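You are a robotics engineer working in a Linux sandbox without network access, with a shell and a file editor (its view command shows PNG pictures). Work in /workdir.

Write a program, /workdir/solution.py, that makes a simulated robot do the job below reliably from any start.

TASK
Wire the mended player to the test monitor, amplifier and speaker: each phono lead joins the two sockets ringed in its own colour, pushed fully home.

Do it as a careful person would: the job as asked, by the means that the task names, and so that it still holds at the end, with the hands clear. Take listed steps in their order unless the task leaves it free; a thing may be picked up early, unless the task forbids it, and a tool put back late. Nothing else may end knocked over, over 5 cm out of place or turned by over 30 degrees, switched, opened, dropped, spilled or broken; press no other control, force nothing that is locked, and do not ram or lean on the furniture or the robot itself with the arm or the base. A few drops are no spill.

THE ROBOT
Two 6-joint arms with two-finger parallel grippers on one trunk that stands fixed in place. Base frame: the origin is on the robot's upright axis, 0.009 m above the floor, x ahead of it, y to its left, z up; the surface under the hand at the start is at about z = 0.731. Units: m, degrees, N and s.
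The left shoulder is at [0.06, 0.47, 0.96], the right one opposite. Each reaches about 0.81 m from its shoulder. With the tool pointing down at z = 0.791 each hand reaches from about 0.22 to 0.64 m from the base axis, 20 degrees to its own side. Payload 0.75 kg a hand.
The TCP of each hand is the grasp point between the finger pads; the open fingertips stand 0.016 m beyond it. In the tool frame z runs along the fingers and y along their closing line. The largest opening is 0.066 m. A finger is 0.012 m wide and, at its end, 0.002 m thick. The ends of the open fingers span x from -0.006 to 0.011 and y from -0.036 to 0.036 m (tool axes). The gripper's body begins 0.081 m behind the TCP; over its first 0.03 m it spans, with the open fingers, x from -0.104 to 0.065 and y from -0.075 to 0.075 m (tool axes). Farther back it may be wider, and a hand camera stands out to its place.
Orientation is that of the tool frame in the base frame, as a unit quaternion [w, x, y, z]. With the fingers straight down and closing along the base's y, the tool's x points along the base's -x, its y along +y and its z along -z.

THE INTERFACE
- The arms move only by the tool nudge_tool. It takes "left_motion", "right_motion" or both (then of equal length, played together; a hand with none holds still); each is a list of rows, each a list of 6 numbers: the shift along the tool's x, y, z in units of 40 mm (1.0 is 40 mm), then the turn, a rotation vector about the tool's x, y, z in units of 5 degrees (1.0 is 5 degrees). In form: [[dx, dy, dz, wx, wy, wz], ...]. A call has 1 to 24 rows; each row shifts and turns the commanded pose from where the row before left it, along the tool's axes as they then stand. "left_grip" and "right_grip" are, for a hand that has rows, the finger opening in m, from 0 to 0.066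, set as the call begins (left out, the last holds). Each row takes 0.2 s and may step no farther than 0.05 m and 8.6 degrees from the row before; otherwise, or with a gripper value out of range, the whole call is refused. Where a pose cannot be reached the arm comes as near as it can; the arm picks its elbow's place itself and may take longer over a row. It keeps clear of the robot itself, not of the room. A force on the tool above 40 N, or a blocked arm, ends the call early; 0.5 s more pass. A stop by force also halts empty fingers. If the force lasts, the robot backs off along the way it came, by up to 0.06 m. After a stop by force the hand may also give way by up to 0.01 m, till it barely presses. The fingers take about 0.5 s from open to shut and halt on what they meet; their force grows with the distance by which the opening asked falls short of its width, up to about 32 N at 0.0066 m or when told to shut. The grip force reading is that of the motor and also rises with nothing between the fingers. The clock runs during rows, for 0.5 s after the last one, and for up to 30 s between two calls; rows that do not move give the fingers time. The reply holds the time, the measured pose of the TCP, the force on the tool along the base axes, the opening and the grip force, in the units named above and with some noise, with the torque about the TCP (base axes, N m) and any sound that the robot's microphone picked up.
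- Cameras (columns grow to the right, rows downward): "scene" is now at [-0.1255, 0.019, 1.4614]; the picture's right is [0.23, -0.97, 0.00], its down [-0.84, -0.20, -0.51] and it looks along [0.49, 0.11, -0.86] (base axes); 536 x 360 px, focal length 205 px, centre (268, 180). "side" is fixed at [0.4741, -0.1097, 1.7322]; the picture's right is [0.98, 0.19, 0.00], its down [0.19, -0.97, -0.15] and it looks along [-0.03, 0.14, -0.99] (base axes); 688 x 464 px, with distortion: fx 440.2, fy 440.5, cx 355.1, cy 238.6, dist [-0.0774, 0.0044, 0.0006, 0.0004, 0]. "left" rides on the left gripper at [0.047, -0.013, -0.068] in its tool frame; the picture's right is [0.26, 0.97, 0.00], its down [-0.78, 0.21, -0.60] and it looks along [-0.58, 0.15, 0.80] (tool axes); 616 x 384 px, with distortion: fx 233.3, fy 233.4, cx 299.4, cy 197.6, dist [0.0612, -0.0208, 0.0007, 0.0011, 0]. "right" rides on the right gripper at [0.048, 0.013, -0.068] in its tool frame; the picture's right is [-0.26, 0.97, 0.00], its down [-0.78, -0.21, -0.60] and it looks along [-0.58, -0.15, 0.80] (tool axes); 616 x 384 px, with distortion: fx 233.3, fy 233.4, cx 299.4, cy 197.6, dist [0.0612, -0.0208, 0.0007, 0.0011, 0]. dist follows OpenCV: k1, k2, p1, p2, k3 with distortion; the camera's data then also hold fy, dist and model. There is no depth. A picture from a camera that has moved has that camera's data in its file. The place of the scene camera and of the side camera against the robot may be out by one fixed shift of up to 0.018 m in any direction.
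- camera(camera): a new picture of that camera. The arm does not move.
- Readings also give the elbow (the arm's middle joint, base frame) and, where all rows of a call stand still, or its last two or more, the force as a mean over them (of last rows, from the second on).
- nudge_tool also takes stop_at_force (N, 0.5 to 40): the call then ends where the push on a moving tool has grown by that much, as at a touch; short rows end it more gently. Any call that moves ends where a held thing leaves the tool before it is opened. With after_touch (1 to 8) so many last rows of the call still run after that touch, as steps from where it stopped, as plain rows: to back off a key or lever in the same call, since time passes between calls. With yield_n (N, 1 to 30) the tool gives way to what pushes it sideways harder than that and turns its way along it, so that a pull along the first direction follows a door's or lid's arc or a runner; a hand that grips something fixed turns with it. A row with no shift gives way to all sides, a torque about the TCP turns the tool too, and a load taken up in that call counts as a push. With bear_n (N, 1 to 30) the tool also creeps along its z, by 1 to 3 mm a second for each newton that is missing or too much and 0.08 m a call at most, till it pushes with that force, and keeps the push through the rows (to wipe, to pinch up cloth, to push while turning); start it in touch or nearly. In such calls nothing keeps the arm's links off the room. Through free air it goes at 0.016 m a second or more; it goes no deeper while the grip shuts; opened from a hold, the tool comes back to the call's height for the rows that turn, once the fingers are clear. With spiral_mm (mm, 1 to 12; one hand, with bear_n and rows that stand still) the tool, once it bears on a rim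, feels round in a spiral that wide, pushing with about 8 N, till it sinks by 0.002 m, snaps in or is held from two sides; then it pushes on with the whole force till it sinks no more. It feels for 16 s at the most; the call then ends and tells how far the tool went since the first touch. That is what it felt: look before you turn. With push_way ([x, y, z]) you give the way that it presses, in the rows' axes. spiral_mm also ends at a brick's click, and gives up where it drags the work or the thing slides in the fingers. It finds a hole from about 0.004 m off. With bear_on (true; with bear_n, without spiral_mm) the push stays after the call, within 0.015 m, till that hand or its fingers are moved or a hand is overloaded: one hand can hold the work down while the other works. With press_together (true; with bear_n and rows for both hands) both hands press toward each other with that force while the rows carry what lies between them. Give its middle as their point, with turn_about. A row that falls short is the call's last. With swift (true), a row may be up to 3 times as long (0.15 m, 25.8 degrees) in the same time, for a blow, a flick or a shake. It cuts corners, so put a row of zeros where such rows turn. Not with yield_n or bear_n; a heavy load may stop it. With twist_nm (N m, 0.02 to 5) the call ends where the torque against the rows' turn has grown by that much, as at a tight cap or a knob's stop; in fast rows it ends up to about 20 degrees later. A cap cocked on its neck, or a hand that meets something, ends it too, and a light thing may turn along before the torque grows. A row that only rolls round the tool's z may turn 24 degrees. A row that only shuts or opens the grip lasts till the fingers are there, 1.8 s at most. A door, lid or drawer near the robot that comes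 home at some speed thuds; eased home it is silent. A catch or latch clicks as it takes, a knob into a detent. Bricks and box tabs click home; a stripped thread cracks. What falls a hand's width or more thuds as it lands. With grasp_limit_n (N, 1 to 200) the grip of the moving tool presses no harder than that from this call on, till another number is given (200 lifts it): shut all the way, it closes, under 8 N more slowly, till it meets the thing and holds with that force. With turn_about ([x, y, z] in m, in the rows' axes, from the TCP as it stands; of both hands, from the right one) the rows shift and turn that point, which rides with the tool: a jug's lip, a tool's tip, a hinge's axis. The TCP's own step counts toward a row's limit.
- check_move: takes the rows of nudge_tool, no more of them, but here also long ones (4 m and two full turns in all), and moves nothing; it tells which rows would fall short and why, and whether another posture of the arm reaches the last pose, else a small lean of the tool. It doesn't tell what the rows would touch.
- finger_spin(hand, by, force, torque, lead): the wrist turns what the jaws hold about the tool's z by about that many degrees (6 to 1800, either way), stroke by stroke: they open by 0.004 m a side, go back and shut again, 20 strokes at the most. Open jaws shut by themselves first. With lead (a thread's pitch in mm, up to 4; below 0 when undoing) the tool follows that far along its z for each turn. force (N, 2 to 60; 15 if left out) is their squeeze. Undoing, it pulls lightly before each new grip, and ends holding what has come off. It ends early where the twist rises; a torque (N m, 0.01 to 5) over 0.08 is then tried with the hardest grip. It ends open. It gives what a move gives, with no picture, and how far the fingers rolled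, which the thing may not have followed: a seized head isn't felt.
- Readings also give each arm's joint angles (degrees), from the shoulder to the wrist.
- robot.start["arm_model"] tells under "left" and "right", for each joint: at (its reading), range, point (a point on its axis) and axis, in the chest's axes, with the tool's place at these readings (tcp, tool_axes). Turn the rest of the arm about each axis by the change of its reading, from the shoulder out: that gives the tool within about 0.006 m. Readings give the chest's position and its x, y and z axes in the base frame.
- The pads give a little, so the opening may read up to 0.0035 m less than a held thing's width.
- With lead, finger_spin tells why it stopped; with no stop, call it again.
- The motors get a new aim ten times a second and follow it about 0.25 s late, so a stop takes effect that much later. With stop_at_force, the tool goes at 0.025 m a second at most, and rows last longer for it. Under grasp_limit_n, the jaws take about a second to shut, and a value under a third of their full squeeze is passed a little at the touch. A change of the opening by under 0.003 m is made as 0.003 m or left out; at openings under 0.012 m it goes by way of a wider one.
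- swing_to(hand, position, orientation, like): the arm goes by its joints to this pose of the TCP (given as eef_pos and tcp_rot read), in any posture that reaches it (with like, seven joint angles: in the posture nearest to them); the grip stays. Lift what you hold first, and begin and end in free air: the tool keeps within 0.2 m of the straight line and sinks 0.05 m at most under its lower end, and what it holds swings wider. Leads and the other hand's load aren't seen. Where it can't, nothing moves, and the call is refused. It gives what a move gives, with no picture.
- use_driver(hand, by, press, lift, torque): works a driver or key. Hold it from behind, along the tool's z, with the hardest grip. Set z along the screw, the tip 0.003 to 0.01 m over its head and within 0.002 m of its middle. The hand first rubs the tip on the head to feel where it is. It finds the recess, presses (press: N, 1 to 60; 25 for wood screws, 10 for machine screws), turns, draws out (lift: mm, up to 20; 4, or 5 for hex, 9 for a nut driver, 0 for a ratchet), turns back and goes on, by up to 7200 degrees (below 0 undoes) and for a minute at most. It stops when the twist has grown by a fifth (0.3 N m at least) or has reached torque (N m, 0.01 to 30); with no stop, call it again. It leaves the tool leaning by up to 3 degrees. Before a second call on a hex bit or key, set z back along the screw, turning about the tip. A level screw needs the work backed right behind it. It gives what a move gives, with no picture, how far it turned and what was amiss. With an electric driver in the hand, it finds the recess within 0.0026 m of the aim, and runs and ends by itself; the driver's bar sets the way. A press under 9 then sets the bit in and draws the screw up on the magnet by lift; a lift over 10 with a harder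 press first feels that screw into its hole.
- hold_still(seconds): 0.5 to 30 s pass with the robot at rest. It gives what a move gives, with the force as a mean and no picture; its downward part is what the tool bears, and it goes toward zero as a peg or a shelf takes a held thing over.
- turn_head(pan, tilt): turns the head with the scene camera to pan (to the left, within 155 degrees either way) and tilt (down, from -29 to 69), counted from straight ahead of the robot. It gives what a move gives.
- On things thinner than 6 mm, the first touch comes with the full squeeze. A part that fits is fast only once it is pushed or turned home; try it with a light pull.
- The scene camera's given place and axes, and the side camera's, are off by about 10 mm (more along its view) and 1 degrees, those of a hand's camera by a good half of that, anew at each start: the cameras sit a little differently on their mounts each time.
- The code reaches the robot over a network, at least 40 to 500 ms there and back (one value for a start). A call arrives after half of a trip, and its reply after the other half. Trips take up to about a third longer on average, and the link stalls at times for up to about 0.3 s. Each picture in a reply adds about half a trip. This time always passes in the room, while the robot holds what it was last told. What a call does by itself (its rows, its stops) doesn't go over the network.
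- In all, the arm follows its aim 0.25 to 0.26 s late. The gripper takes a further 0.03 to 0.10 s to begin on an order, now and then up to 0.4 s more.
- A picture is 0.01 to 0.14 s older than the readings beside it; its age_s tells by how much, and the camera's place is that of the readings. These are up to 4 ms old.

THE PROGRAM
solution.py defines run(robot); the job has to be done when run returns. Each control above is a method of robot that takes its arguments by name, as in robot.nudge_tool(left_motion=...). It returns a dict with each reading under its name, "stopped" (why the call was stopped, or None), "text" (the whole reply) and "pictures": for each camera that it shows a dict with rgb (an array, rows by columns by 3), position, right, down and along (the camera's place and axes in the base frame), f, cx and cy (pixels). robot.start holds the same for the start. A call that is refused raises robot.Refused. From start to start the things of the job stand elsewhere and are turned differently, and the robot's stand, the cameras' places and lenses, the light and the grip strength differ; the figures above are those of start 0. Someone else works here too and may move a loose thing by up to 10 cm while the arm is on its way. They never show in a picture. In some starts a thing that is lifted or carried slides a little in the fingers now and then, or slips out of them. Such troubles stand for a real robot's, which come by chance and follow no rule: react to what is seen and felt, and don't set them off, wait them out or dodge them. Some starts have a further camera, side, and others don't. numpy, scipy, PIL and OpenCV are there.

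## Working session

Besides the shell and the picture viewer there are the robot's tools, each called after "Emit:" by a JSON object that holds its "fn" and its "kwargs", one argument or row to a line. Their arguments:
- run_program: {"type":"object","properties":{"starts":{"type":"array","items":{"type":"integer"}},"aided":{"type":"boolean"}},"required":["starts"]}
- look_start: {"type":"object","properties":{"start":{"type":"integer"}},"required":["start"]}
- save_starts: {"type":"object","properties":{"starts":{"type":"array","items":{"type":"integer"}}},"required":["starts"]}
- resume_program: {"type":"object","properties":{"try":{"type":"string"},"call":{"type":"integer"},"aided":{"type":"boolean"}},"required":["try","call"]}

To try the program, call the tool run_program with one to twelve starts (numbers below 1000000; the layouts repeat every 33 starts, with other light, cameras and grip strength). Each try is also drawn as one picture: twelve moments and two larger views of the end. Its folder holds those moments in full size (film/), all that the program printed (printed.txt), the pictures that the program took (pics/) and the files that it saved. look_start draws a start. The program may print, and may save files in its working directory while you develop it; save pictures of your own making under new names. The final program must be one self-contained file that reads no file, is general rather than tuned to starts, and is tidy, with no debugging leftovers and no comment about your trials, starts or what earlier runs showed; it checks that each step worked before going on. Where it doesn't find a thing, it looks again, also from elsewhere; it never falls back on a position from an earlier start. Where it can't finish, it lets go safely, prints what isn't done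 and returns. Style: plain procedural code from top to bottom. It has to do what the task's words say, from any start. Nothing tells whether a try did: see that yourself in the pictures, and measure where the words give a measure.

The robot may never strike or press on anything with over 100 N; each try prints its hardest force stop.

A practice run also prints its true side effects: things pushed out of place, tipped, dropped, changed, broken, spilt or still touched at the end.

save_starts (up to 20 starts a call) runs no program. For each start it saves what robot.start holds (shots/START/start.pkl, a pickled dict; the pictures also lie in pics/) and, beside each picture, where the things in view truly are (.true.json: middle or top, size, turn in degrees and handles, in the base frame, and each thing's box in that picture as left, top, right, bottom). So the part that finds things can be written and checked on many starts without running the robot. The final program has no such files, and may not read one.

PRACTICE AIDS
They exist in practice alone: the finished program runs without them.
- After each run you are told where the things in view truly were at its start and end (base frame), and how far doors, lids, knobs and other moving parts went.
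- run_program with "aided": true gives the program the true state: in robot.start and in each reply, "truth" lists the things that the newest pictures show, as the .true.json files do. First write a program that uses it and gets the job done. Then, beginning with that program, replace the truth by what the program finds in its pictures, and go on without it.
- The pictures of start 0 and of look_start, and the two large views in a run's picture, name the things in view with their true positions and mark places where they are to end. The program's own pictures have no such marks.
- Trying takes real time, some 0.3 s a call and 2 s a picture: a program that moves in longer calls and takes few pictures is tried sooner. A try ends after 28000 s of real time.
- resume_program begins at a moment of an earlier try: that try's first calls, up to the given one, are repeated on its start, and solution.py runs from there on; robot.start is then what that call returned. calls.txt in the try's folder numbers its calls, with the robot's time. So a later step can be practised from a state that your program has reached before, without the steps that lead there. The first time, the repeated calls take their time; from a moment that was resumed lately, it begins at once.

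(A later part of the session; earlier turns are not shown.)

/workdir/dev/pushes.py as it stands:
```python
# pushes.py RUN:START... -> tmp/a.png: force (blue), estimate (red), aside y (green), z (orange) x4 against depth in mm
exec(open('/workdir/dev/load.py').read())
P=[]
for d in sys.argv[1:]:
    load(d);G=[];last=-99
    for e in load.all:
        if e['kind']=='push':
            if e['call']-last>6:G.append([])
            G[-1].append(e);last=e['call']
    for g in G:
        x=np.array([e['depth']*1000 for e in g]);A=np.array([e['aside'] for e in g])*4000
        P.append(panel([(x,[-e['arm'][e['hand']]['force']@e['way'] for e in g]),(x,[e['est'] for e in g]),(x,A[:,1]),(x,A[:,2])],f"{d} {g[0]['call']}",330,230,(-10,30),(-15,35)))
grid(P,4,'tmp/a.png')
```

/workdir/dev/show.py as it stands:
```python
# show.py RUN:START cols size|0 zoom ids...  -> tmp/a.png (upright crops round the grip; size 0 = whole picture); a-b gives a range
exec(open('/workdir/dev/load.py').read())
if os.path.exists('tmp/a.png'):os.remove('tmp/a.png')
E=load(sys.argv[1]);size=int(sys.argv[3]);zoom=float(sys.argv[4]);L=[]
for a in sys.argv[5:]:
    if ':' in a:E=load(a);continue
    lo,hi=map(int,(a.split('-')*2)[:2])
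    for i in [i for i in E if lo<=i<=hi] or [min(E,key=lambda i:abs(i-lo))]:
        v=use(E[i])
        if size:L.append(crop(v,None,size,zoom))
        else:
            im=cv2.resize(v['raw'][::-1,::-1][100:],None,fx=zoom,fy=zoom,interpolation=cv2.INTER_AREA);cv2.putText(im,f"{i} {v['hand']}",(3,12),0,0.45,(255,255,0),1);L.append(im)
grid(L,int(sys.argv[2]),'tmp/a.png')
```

View /workdir/tmp/scene0.png

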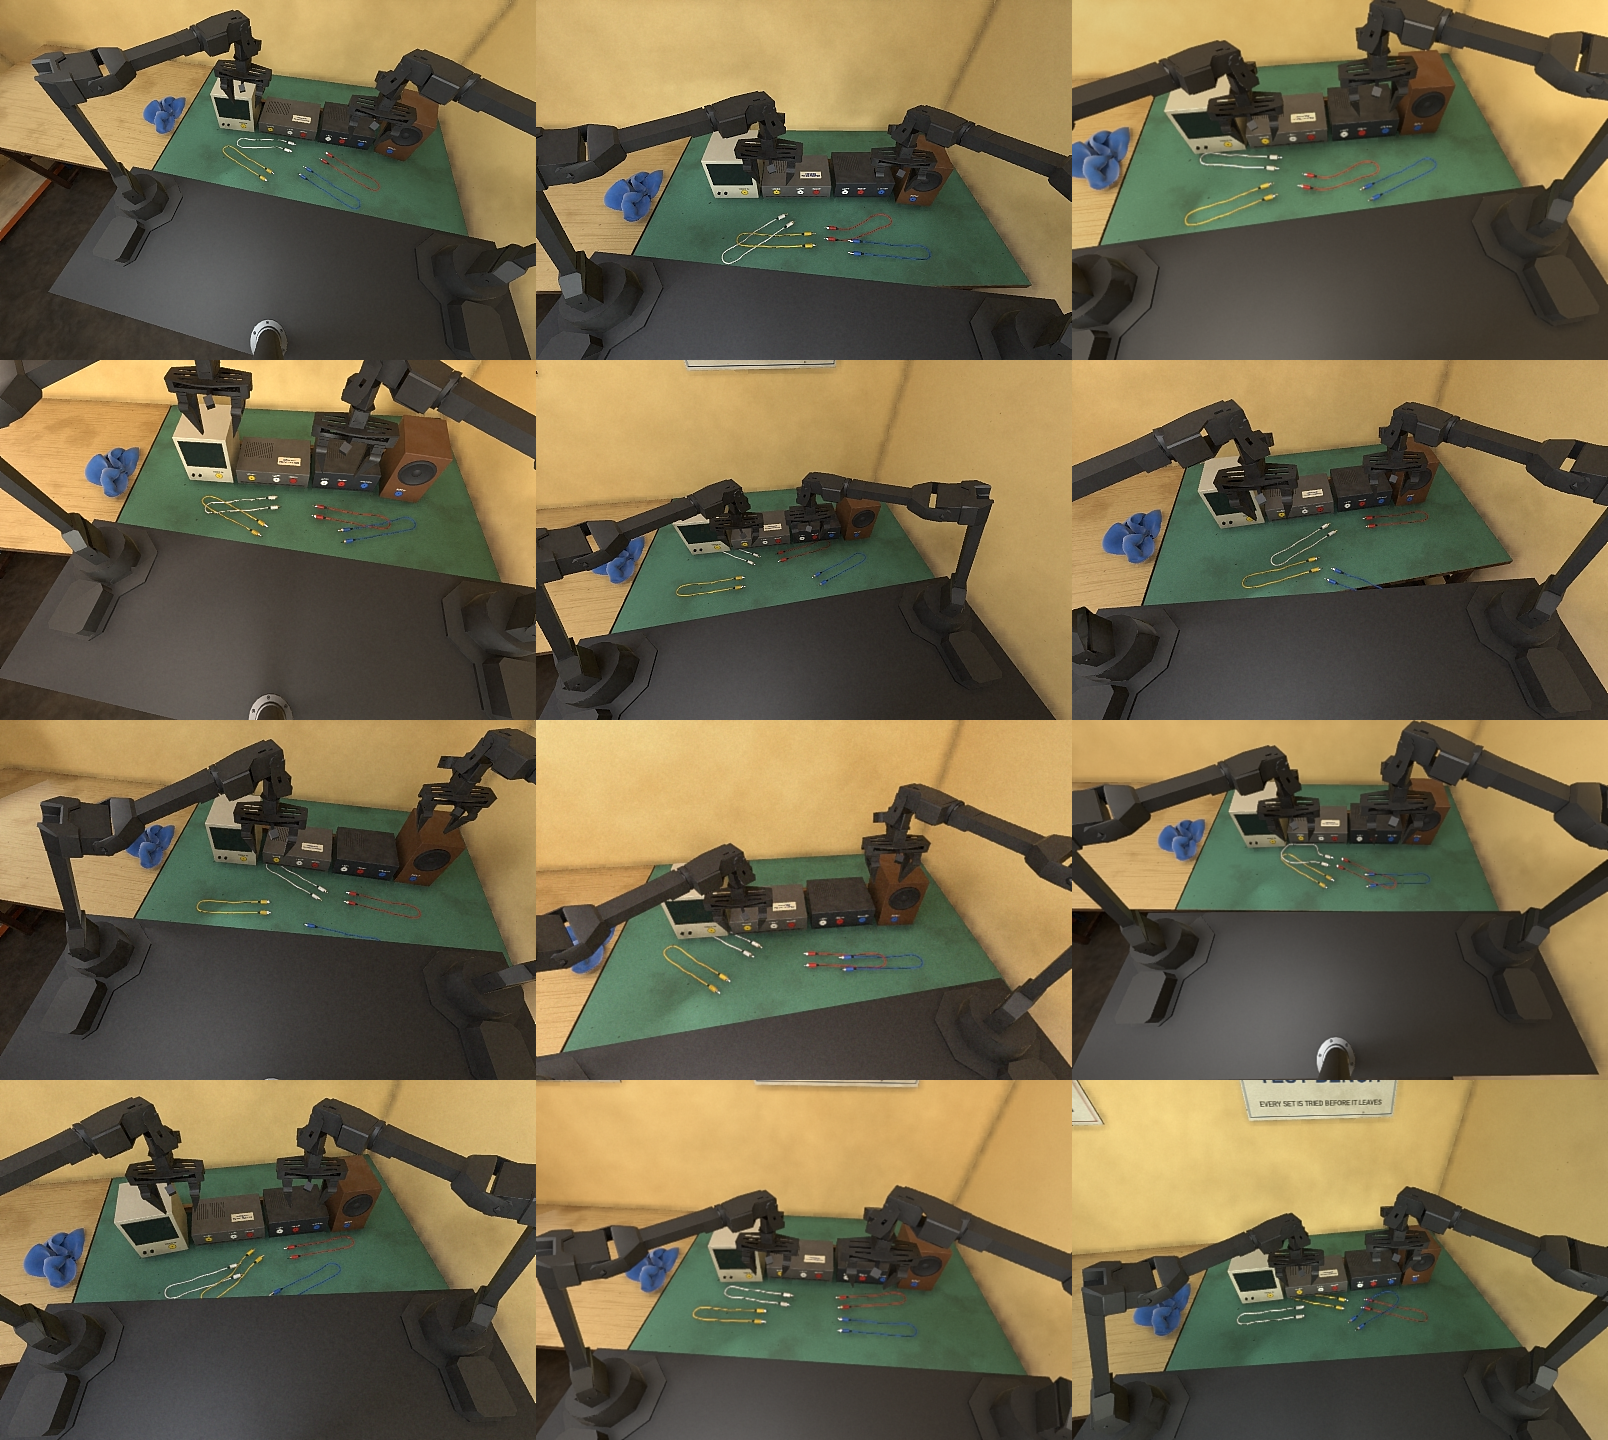

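View /workdir/runs/009_start0/film.png

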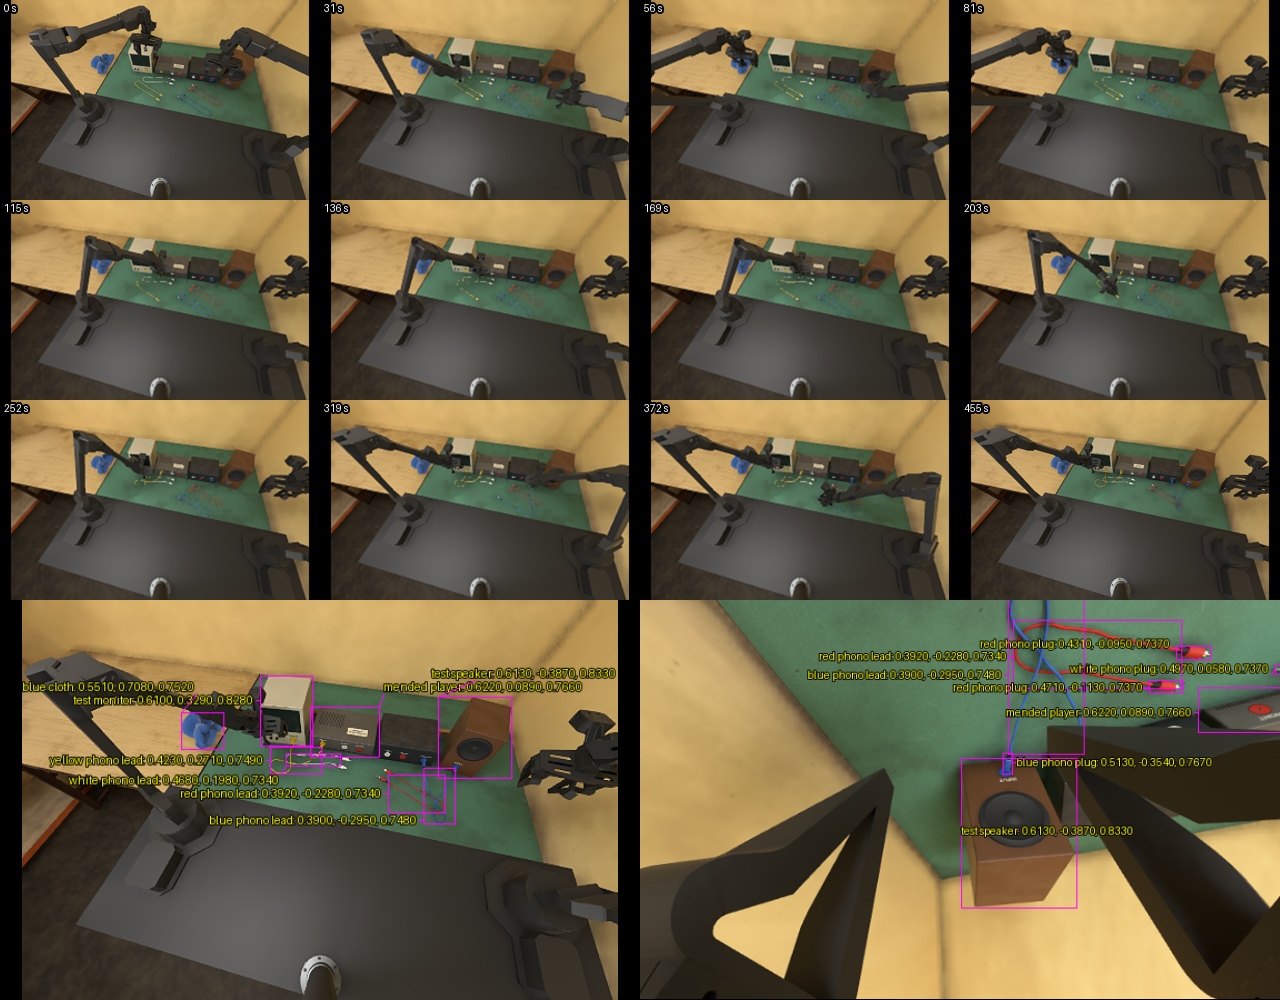

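```bash
cd /workdir && rm -f tmp/a.png && python3 dev/pushes.py 009:0 009:10 009:19 && grep -n -E "=====|snap|eased|open|end" runs/009_start*/printed.txt | cut -c1-190; grep -A60 "===== blue 6" runs/009_start10/printed.txt | cut -c1-150 | head -50
```

```text
runs/009_start0/printed.txt:14:[35] ===== yellow 1 28
runs/009_start0/printed.txt:53:[93]   !! None ['heard: snap']
runs/009_start0/printed.txt:78:[127] eased ([0.516, 0.164, 0.768], 106.0, 87) [-4.6  4.2  0.1]
runs/009_start0/printed.txt:79:[129] open ([0.516, 0.164, 0.768], 101.0, 88)
runs/009_start0/printed.txt:80:[132] end ([0.516, 0.164, 0.768], 101.0, 88) [([0.622, 0.089, 0.766], -90.0)]
runs/009_start0/printed.txt:81:[132] ===== yellow 0 43
runs/009_start0/printed.txt:120:[188]   !! None ['heard: snap']
runs/009_start0/printed.txt:141:[215] eased ([0.512, 0.286, 0.767], 99.0, 89) [-4.3  2.2  3.2]
runs/009_start0/printed.txt:142:[217] open ([0.512, 0.286, 0.767], 98.0, 89)
runs/009_start0/printed.txt:143:[220] end ([0.512, 0.286, 0.767], 98.0, 89) [([0.61, 0.329, 0.828], -85.0)]
runs/009_start0/printed.txt:145:[221] ===== blue 6 35
runs/009_start0/printed.txt:192:[290]   !! None ['heard: snap']
runs/009_start0/printed.txt:198:[297] eased ([0.519, -0.237, 0.768], 74.0, 87) [-2.2 -1.3  3.8]
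runs/009_start0/printed.txt:199:[299] open ([0.519, -0.237, 0.768], 75.0, 87)
runs/009_start0/printed.txt:200:[302] end ([0.519, -0.237, 0.768], 75.0, 87) [([0.623, -0.166, 0.775], -89.0)]
runs/009_start0/printed.txt:201:[302] ===== blue 7 43
runs/009_start0/printed.txt:250:[372]   !! None ['heard: snap']
runs/009_start0/printed.txt:260:[385] eased ([0.513, -0.354, 0.767], 71.0, 89) [-4.5 -2.5 -0.1]
runs/009_start0/printed.txt:261:[387] open ([0.513, -0.354, 0.767], 73.0, 90)
runs/009_start0/printed.txt:262:[390] end ([0.513, -0.354, 0.767], 73.0, 90) [([0.613, -0.387, 0.833], -102.0)]
runs/009_start10/printed.txt:14:[35] ===== yellow 1 28
runs/009_start10/printed.txt:52:[88]   !! None ['heard: snap']
runs/009_start10/printed.txt:73:[115] eased ([0.533, 0.142, 0.769], -95.0, 90) [-4.4  3.9  0.8]
runs/009_start10/printed.txt:74:[117] open ([0.533, 0.142, 0.769], -93.0, 90)
runs/009_start10/printed.txt:75:[120] end ([0.533, 0.142, 0.769], -93.0, 90) [([0.637, 0.066, 0.768], -91.0)]
runs/009_start10/printed.txt:76:[120] ===== yellow 0 43
runs/009_start10/printed.txt:128:[191] eased ([0.509, 0.26, 0.771], 121.0, 85) [-0.1  1.3 -0.3]
runs/009_start10/printed.txt:129:[193] open ([0.509, 0.261, 0.77], 110.0, 87)
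runs/009_start10/printed.txt:130:[196] end ([0.509, 0.261, 0.77], 110.0, 87) [([0.61, 0.306, 0.83], -85.0)]
runs/009_start10/printed.txt:131:[197] ===== blue 6 35
runs/009_start10/printed.txt:179:[265] eased ([0.525, -0.258, 0.771], -63.0, 86) [-0.6 -2.3  3.5]
runs/009_start10/printed.txt:180:[267] open ([0.525, -0.258, 0.77], -72.0, 88)
runs/009_start10/printed.txt:181:[270] end ([0.525, -0.258, 0.77], -72.0, 88) [([0.633, -0.189, 0.777], -90.0)]
runs/009_start10/printed.txt:182:[270] ===== blue 7 43
runs/009_start10/printed.txt:234:[341]   !! None ['heard: snap']
runs/009_start10/printed.txt:241:[350] eased ([0.526, -0.37, 0.769], -94.0, 90) [-5.5 -3.3  6.8]
runs/009_start10/printed.txt:242:[352] open ([0.526, -0.37, 0.769], -94.0, 90)
runs/009_start10/printed.txt:243:[355] end ([0.526, -0.37, 0.769], -94.0, 90) [([0.629, -0.385, 0.835], -92.0)]
runs/009_start19/printed.txt:14:[35] ===== yellow 1 28
runs/009_start19/printed.txt:67:[110]   !! None ['heard: snap']
runs/009_start19/printed.txt:76:[122] eased ([0.505, 0.18, 0.766], 97.0, 90) [-2.5  2.6  1.4]
runs/009_start19/printed.txt:77:[124] open ([0.505, 0.18, 0.766], 96.0, 90)
runs/009_start19/printed.txt:78:[127] end ([0.505, 0.18, 0.766], 96.0, 90) [([0.616, 0.114, 0.765], -86.0)]
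runs/009_start19/printed.txt:79:[127] ===== yellow 0 43
runs/009_start19/printed.txt:122:[190]   !! None ['heard: snap']
runs/009_start19/printed.txt:134:[205] eased ([0.495, 0.298, 0.767], 105.0, 88) [-1.5  0.1  1.8]
runs/009_start19/printed.txt:135:[207] open ([0.495, 0.298, 0.767], 105.0, 88)
runs/009_start19/printed.txt:136:[210] end ([0.495, 0.298, 0.767], 105.0, 88) [([0.593, 0.342, 0.827], -85.0)]
runs/009_start19/printed.txt:137:[211] ===== blue 6 35
runs/009_start19/printed.txt:176:[269]   !! None ['heard: snap']
runs/009_start19/printed.txt:184:[279] eased ([0.539, -0.22, 0.766], 113.0, 91) [-1.8 -0.7  1.4]
runs/009_start19/printed.txt:185:[281] open ([0.539, -0.22, 0.766], 112.0, 91)
runs/009_start19/printed.txt:186:[284] end ([0.539, -0.22, 0.766], 112.0, 91) [([0.637, -0.141, 0.774], -85.0)]
runs/009_start19/printed.txt:187:[284] ===== blue 7 43
runs/009_start19/printed.txt:235:[353]   !! None ['heard: snap']
runs/009_start19/printed.txt:245:[366] eased ([0.543, -0.333, 0.766], 91.0, 91) [-4.2 -0.9  4.4]
runs/009_start19/printed.txt:246:[368] open ([0.543, -0.333, 0.766], 92.0, 91)
runs/009_start19/printed.txt:247:[371] end ([0.543, -0.333, 0.766], 92.0, 91) [([0.646, -0.349, 0.832], -93.0)]
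[197] ===== blue 6 35
[200] fit [ 0.1  0.7 -0.7] 5.14 [-0.1 -0.  -0.3] 1.0
[202] fit [-0.1 -0.   0.3] 5.474 [-0.1  0.   0.2] 1.0
[205] fit [ 0. -1.  1.] 6.494 [ 0.  -0.  -0.4] 1.0
[206] shut 10.9 [-1.8 -2.   3. ]
[208] held [ 4.5 -0.2 13. ] [-1.5 -0.2  0.1] [-0.4  0.2 -0.5] 0.905
[210] [ 33.9  24.  113.8 -60.8  21.7  87.1]
[211] held [ 4.6 -0.3 13.2] [ 0.2 -0.1  0.2] [-0.9 -0.1 -1.2] 1.0
[213] held [ 4.7 -0.2 13.1] [ 0.2 -0.1  0.1] [-0.9 -0.  -1.2] 1.0
[216] held [ 4.8 -0.2 13. ] [ 0.3 -0.  -0. ] [-0.6 -0.1 -0.9] 0.81
[216]  push -8.9 [-0.3 -0. ] [1.1 1.  2. ] 0.0 
[217]  push -8.3 [0.3 0.3] [-4.5 -3.2  2.3] 0.0 
[218]  push -6.3 [0.  0.4] [-5.3 -2.8  2.2] 0.0 
[219]  push -4.9 [ 0.5 -0.7] [-4.8 -3.4  3.1] 0.0 
[220]  push -3.3 [ 0.3 -1. ] [-5.4 -3.   2.3] 0.0 
[221]  push -1.9 [ 0.2 -1.4] [-4.8 -1.9  1.3] 0.0 
[222]  push -0.7 [-0.2 -0.9] [-5.5 -2.2  1.7] 0.2 
[223]  push 0.7 [0.6 0.5] [-5.3 -2.3  1.2] 0.3 
[224]  push 2.5 [-0.6  1. ] [-5.3 -2.8  1.3] 0.1 
[226]  push 3.9 [0.3 0.5] [-6.1 -3.   1.9] 0.2 ([0.517, -0.256, 0.771], -132.0, 91)
[227]  push 4.8 [ 0.7 -0.3] [-6.  -3.2  2.4] 0.6 
[228]  push 5.4 [ 0.7 -0.7] [-7.4 -3.7  3.1] 1.4 
[230]  push 5.5 [ 0.6 -0.7] [-7.4 -3.7  2.9] 2.5 ([0.518, -0.256, 0.769], -128.0, 91)
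[231]  push 5.5 [ 0.6 -0.8] [-6.3 -1.1  1.4] 3.7 
[232]  push 5.9 [ 0.4 -0.7] [-8.7 -0.7  2.3] 4.6 
[234]  push 5.9 [ 0.3 -0.8] [-10.8  -1.7   0.2] 5.8 ([0.519, -0.257, 0.769], -132.0, 91)
[235]  push 6.1 [ 0.1 -1.1] [-9.  -0.6  0.4] 6.8 
[236]  push 6.2 [ 0.2 -1. ] [-11.2  -1.2   0.8] 7.9 
[238]  push 6.6 [ 0.1 -1.2] [-9.8 -0.4 -2.3] 8.8 ([0.519, -0.257, 0.769], -128.0, 91)
[239]  push 7.0 [ 0.2 -1.2] [-10.2  -0.9  -2.9] 9.7 
[240]  push 7.3 [ 0.1 -1.3] [-10.2  -1.4  -2.6] 10.6 
[242]  push 8.4 [ 0.  -0.7] [-9.5  2.3 -1.5] 11.0 ([0.521, -0.257, 0.77], -90.0, 90)
[243]  push 8.4 [ 0.  -0.7] [-9.2  1.8 -2.8] 12.2 
[244]  push 8.5 [-0.1 -0.7] [-10.9   1.5  -2.1] 13.3 
[246]  push 8.6 [-0.1 -0.8] [-10.4   0.8  -2.9] 14.4 ([0.521, -0.257, 0.77], -87.0, 90)
[247]  push 8.7 [-0.  -0.7] [-11.6   1.1  -4.1] 15.5 
[248]  push 8.9 [-0.  -0.6] [-14.1   0.8  -3.7] 16.5 
[250]  push 10.6 [-1.6  0.3] [-12.8   2.2  -4. ] 16.4 ([0.523, -0.259, 0.77], -57.0, 88)
[251]  push 10.5 [-1.5  0.3] [-14.6   1.5  -3.4] 17.6 
[252]  push 10.6 [-1.5  0.3] [-16.6   0.1  -4. ] 18.8 
[254]  push 11.8 [-1.4  1.2] [-20.8  -1.4  -1.2] 19.1 ([0.524, -0.259, 0.772], -46.0, 85)
[255]  push 12.5 [-0.9  1.4] [-25.6  -1.2   1.6] 19.7 
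[256]  push 12.7 [-0.9  1.3] [-26.5  -2.    4.1] 20.8 
[258]  push 12.7 [-0.9  1.3] [-27.6  -3.3   3.1] 22.0 ([0.524, -0.258, 0.771], -47.0, 84)
[259]  push 12.8 [-0.8  1.2] [-30.6  -3.    5.3] 23.1 
[260]  push 12.8 [-0.7  1.2] [-29.5  -2.9   4.1] 24.3 
[262]  push 13.0 [-0.5  1.1] [-34.2  -4.2   5.3] 25.3 ([0.525, -0.258, 0.771], -46.0, 84)
[263] ([0.525, -0.258, 0.771], -47.0, 84)
[265] eased ([0.525, -0.258, 0.771], -63.0, 86) [-0.6 -2.3  3.5]
[267] open ([0.525, -0.258, 0.77], -72.0, 88)
```

View /workdir/tmp/a.png

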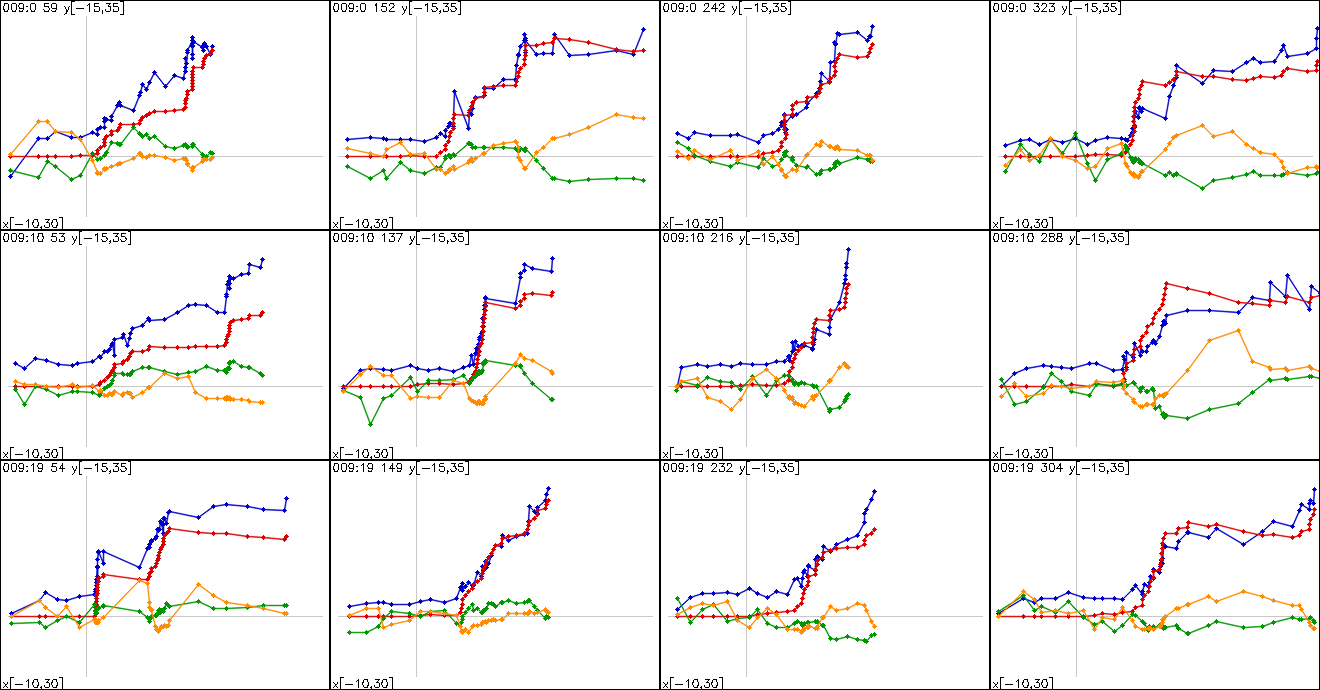

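```bash
cd /workdir && grep -h -E "held|ring" runs/009_start0/printed.txt runs/009_start10/printed.txt | cut -c1-100 | head -40; python3 dev/show.py 009:0 6 170 1.5 50-59 145-152 235-242 315-323 009:10 131-137 211-216
```

```text
[48] held [ 3.5  0.2 13.6] [ 0.9  0.2 -0.5] [ 0.5 -0.1  1. ] 0.75
[50] held [ 3.4 -0.2 13.5] [-0.1 -0.4 -0.1] [0.3 0.  0.6] 0.5
[50] ring [-0.3 -0.5  1.8  0.1] 0.174
[52] held [ 3.8 -0.  13.5] [ 0.3 -0.2 -0. ] [0.4 0.  0.8] 0.45
[59] held [ 3.6  0.  13.5] [ 0.2 -0.2 -0.1] [0.2 0.1 0.4] 0.4
[142] held [ 5.2  0.1 12.4] [ 0.6  0.1 -1.4] [ 0.1 -0.   0.1] 0.8
[145] held [ 5.5 -0.  12.6] [ 0.2 -0.1  0.2] [ 0. -0.  0.] 0.5
[145] ring [-2.2 -0.6  0.8 -0. ] 0.012
[147] held [ 5.3  0.  12.3] [ 0.1 -0.1 -0.2] [-0.8  0.1 -0.9] 0.5
[152] held [ 5.4  0.1 12.5] [ 0.2 -0.   0.1] [ 0.2 -0.   0.2] 0.55
[235] held [ 5.4 -0.  12.5] [ 0.4 -0.  -0. ] [-0.9  0.1 -1.2] 1.0
[237] held [ 5.6 -0.3 12.4] [ 0.2 -0.2 -0.1] [-0.7  0.1 -1.1] 0.957
[239] held [ 5.8 -0.3 12.2] [ 0.4 -0.2 -0.4] [-0.7 -0.3 -1. ] 0.957
[242] held [ 5.7 -0.2 11.9] [ 0.3 -0.1 -0.6] [-1.   0.1 -1.6] 0.826
[316] held [ 4.8 -0.4 13.7] [ 0.3 -0.4  0.4] [-0.   1.6 -0.1] 0.905
[318] held [ 6.1 -0.5 12.4] [ 1.3 -0.1 -1.4] [-1.9 -0.7 -2.1] 0.955
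[320] held [ 6.6 -0.4 11.6] [ 1.8  0.  -2.2] [-1.6 -0.9 -1.8] 0.955
[323] held [ 6.2 -0.4 11.9] [ 1.4  0.  -1.8] [-2.4 -1.1 -2.6] 0.818
[45] held [ 4.   0.1 14.8] [ 0.3  0.1 -0.2] [0.3 0.3 0.6] 0.75
[47] held [ 4.4  0.3 14.5] [ 0.4  0.1 -0.3] [0.4 0.2 0.7] 0.8
[49] held [ 4.5  0.2 14.2] [ 0.5  0.1 -0.6] [0.3 0.2 0.6] 0.85
[53] held [ 4.7  0.2 14.1] [ 0.7  0.  -0.7] [0.4 0.1 0.8] 0.8
[130] held [ 3.8  0.2 13.3] [ 0.6  0.2 -0.8] [-0.2  0.1 -0.2] 0.85
[132] held [ 4.1  0.4 12.9] [ 0.2  0.1 -0.4] [-0.1  0.2 -0.2] 0.55
[132] ring [-4.7 -0.1  1.5 -0.2] 0.38
[134] held [ 4.2  0.4 13. ] [ 0.3  0.2 -0.3] [0.2 0.2 0.2] 0.6
[137] held [ 3.6  0.3 12.9] [-0.2  0.1 -0.4] [-1.6  0.2 -1.8] 0.6
[208] held [ 4.5 -0.2 13. ] [-1.5 -0.2  0.1] [-0.4  0.2 -0.5] 0.905
[211] held [ 4.6 -0.3 13.2] [ 0.2 -0.1  0.2] [-0.9 -0.1 -1.2] 1.0
[213] held [ 4.7 -0.2 13.1] [ 0.2 -0.1  0.1] [-0.9 -0.  -1.2] 1.0
[216] held [ 4.8 -0.2 13. ] [ 0.3 -0.  -0. ] [-0.6 -0.1 -0.9] 0.81
[280] held [ 4.1 -0.3 13.5] [-0.3 -0.3 -0.2] [ 0.4 -0.3  0.5] 0.952
[282] held [ 4.6 -0.3 13.4] [ 0.5 -0.  -0. ] [-1.5  0.4 -1.6] 1.0
[284] held [ 4.8 -0.3 13.2] [ 0.6 -0.  -0.3] [-1.5  0.4 -1.5] 1.0
[288] held [ 4.7 -0.4 13.3] [ 0.5 -0.1 -0.2] [-1.7  0.2 -1.8] 0.81
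```

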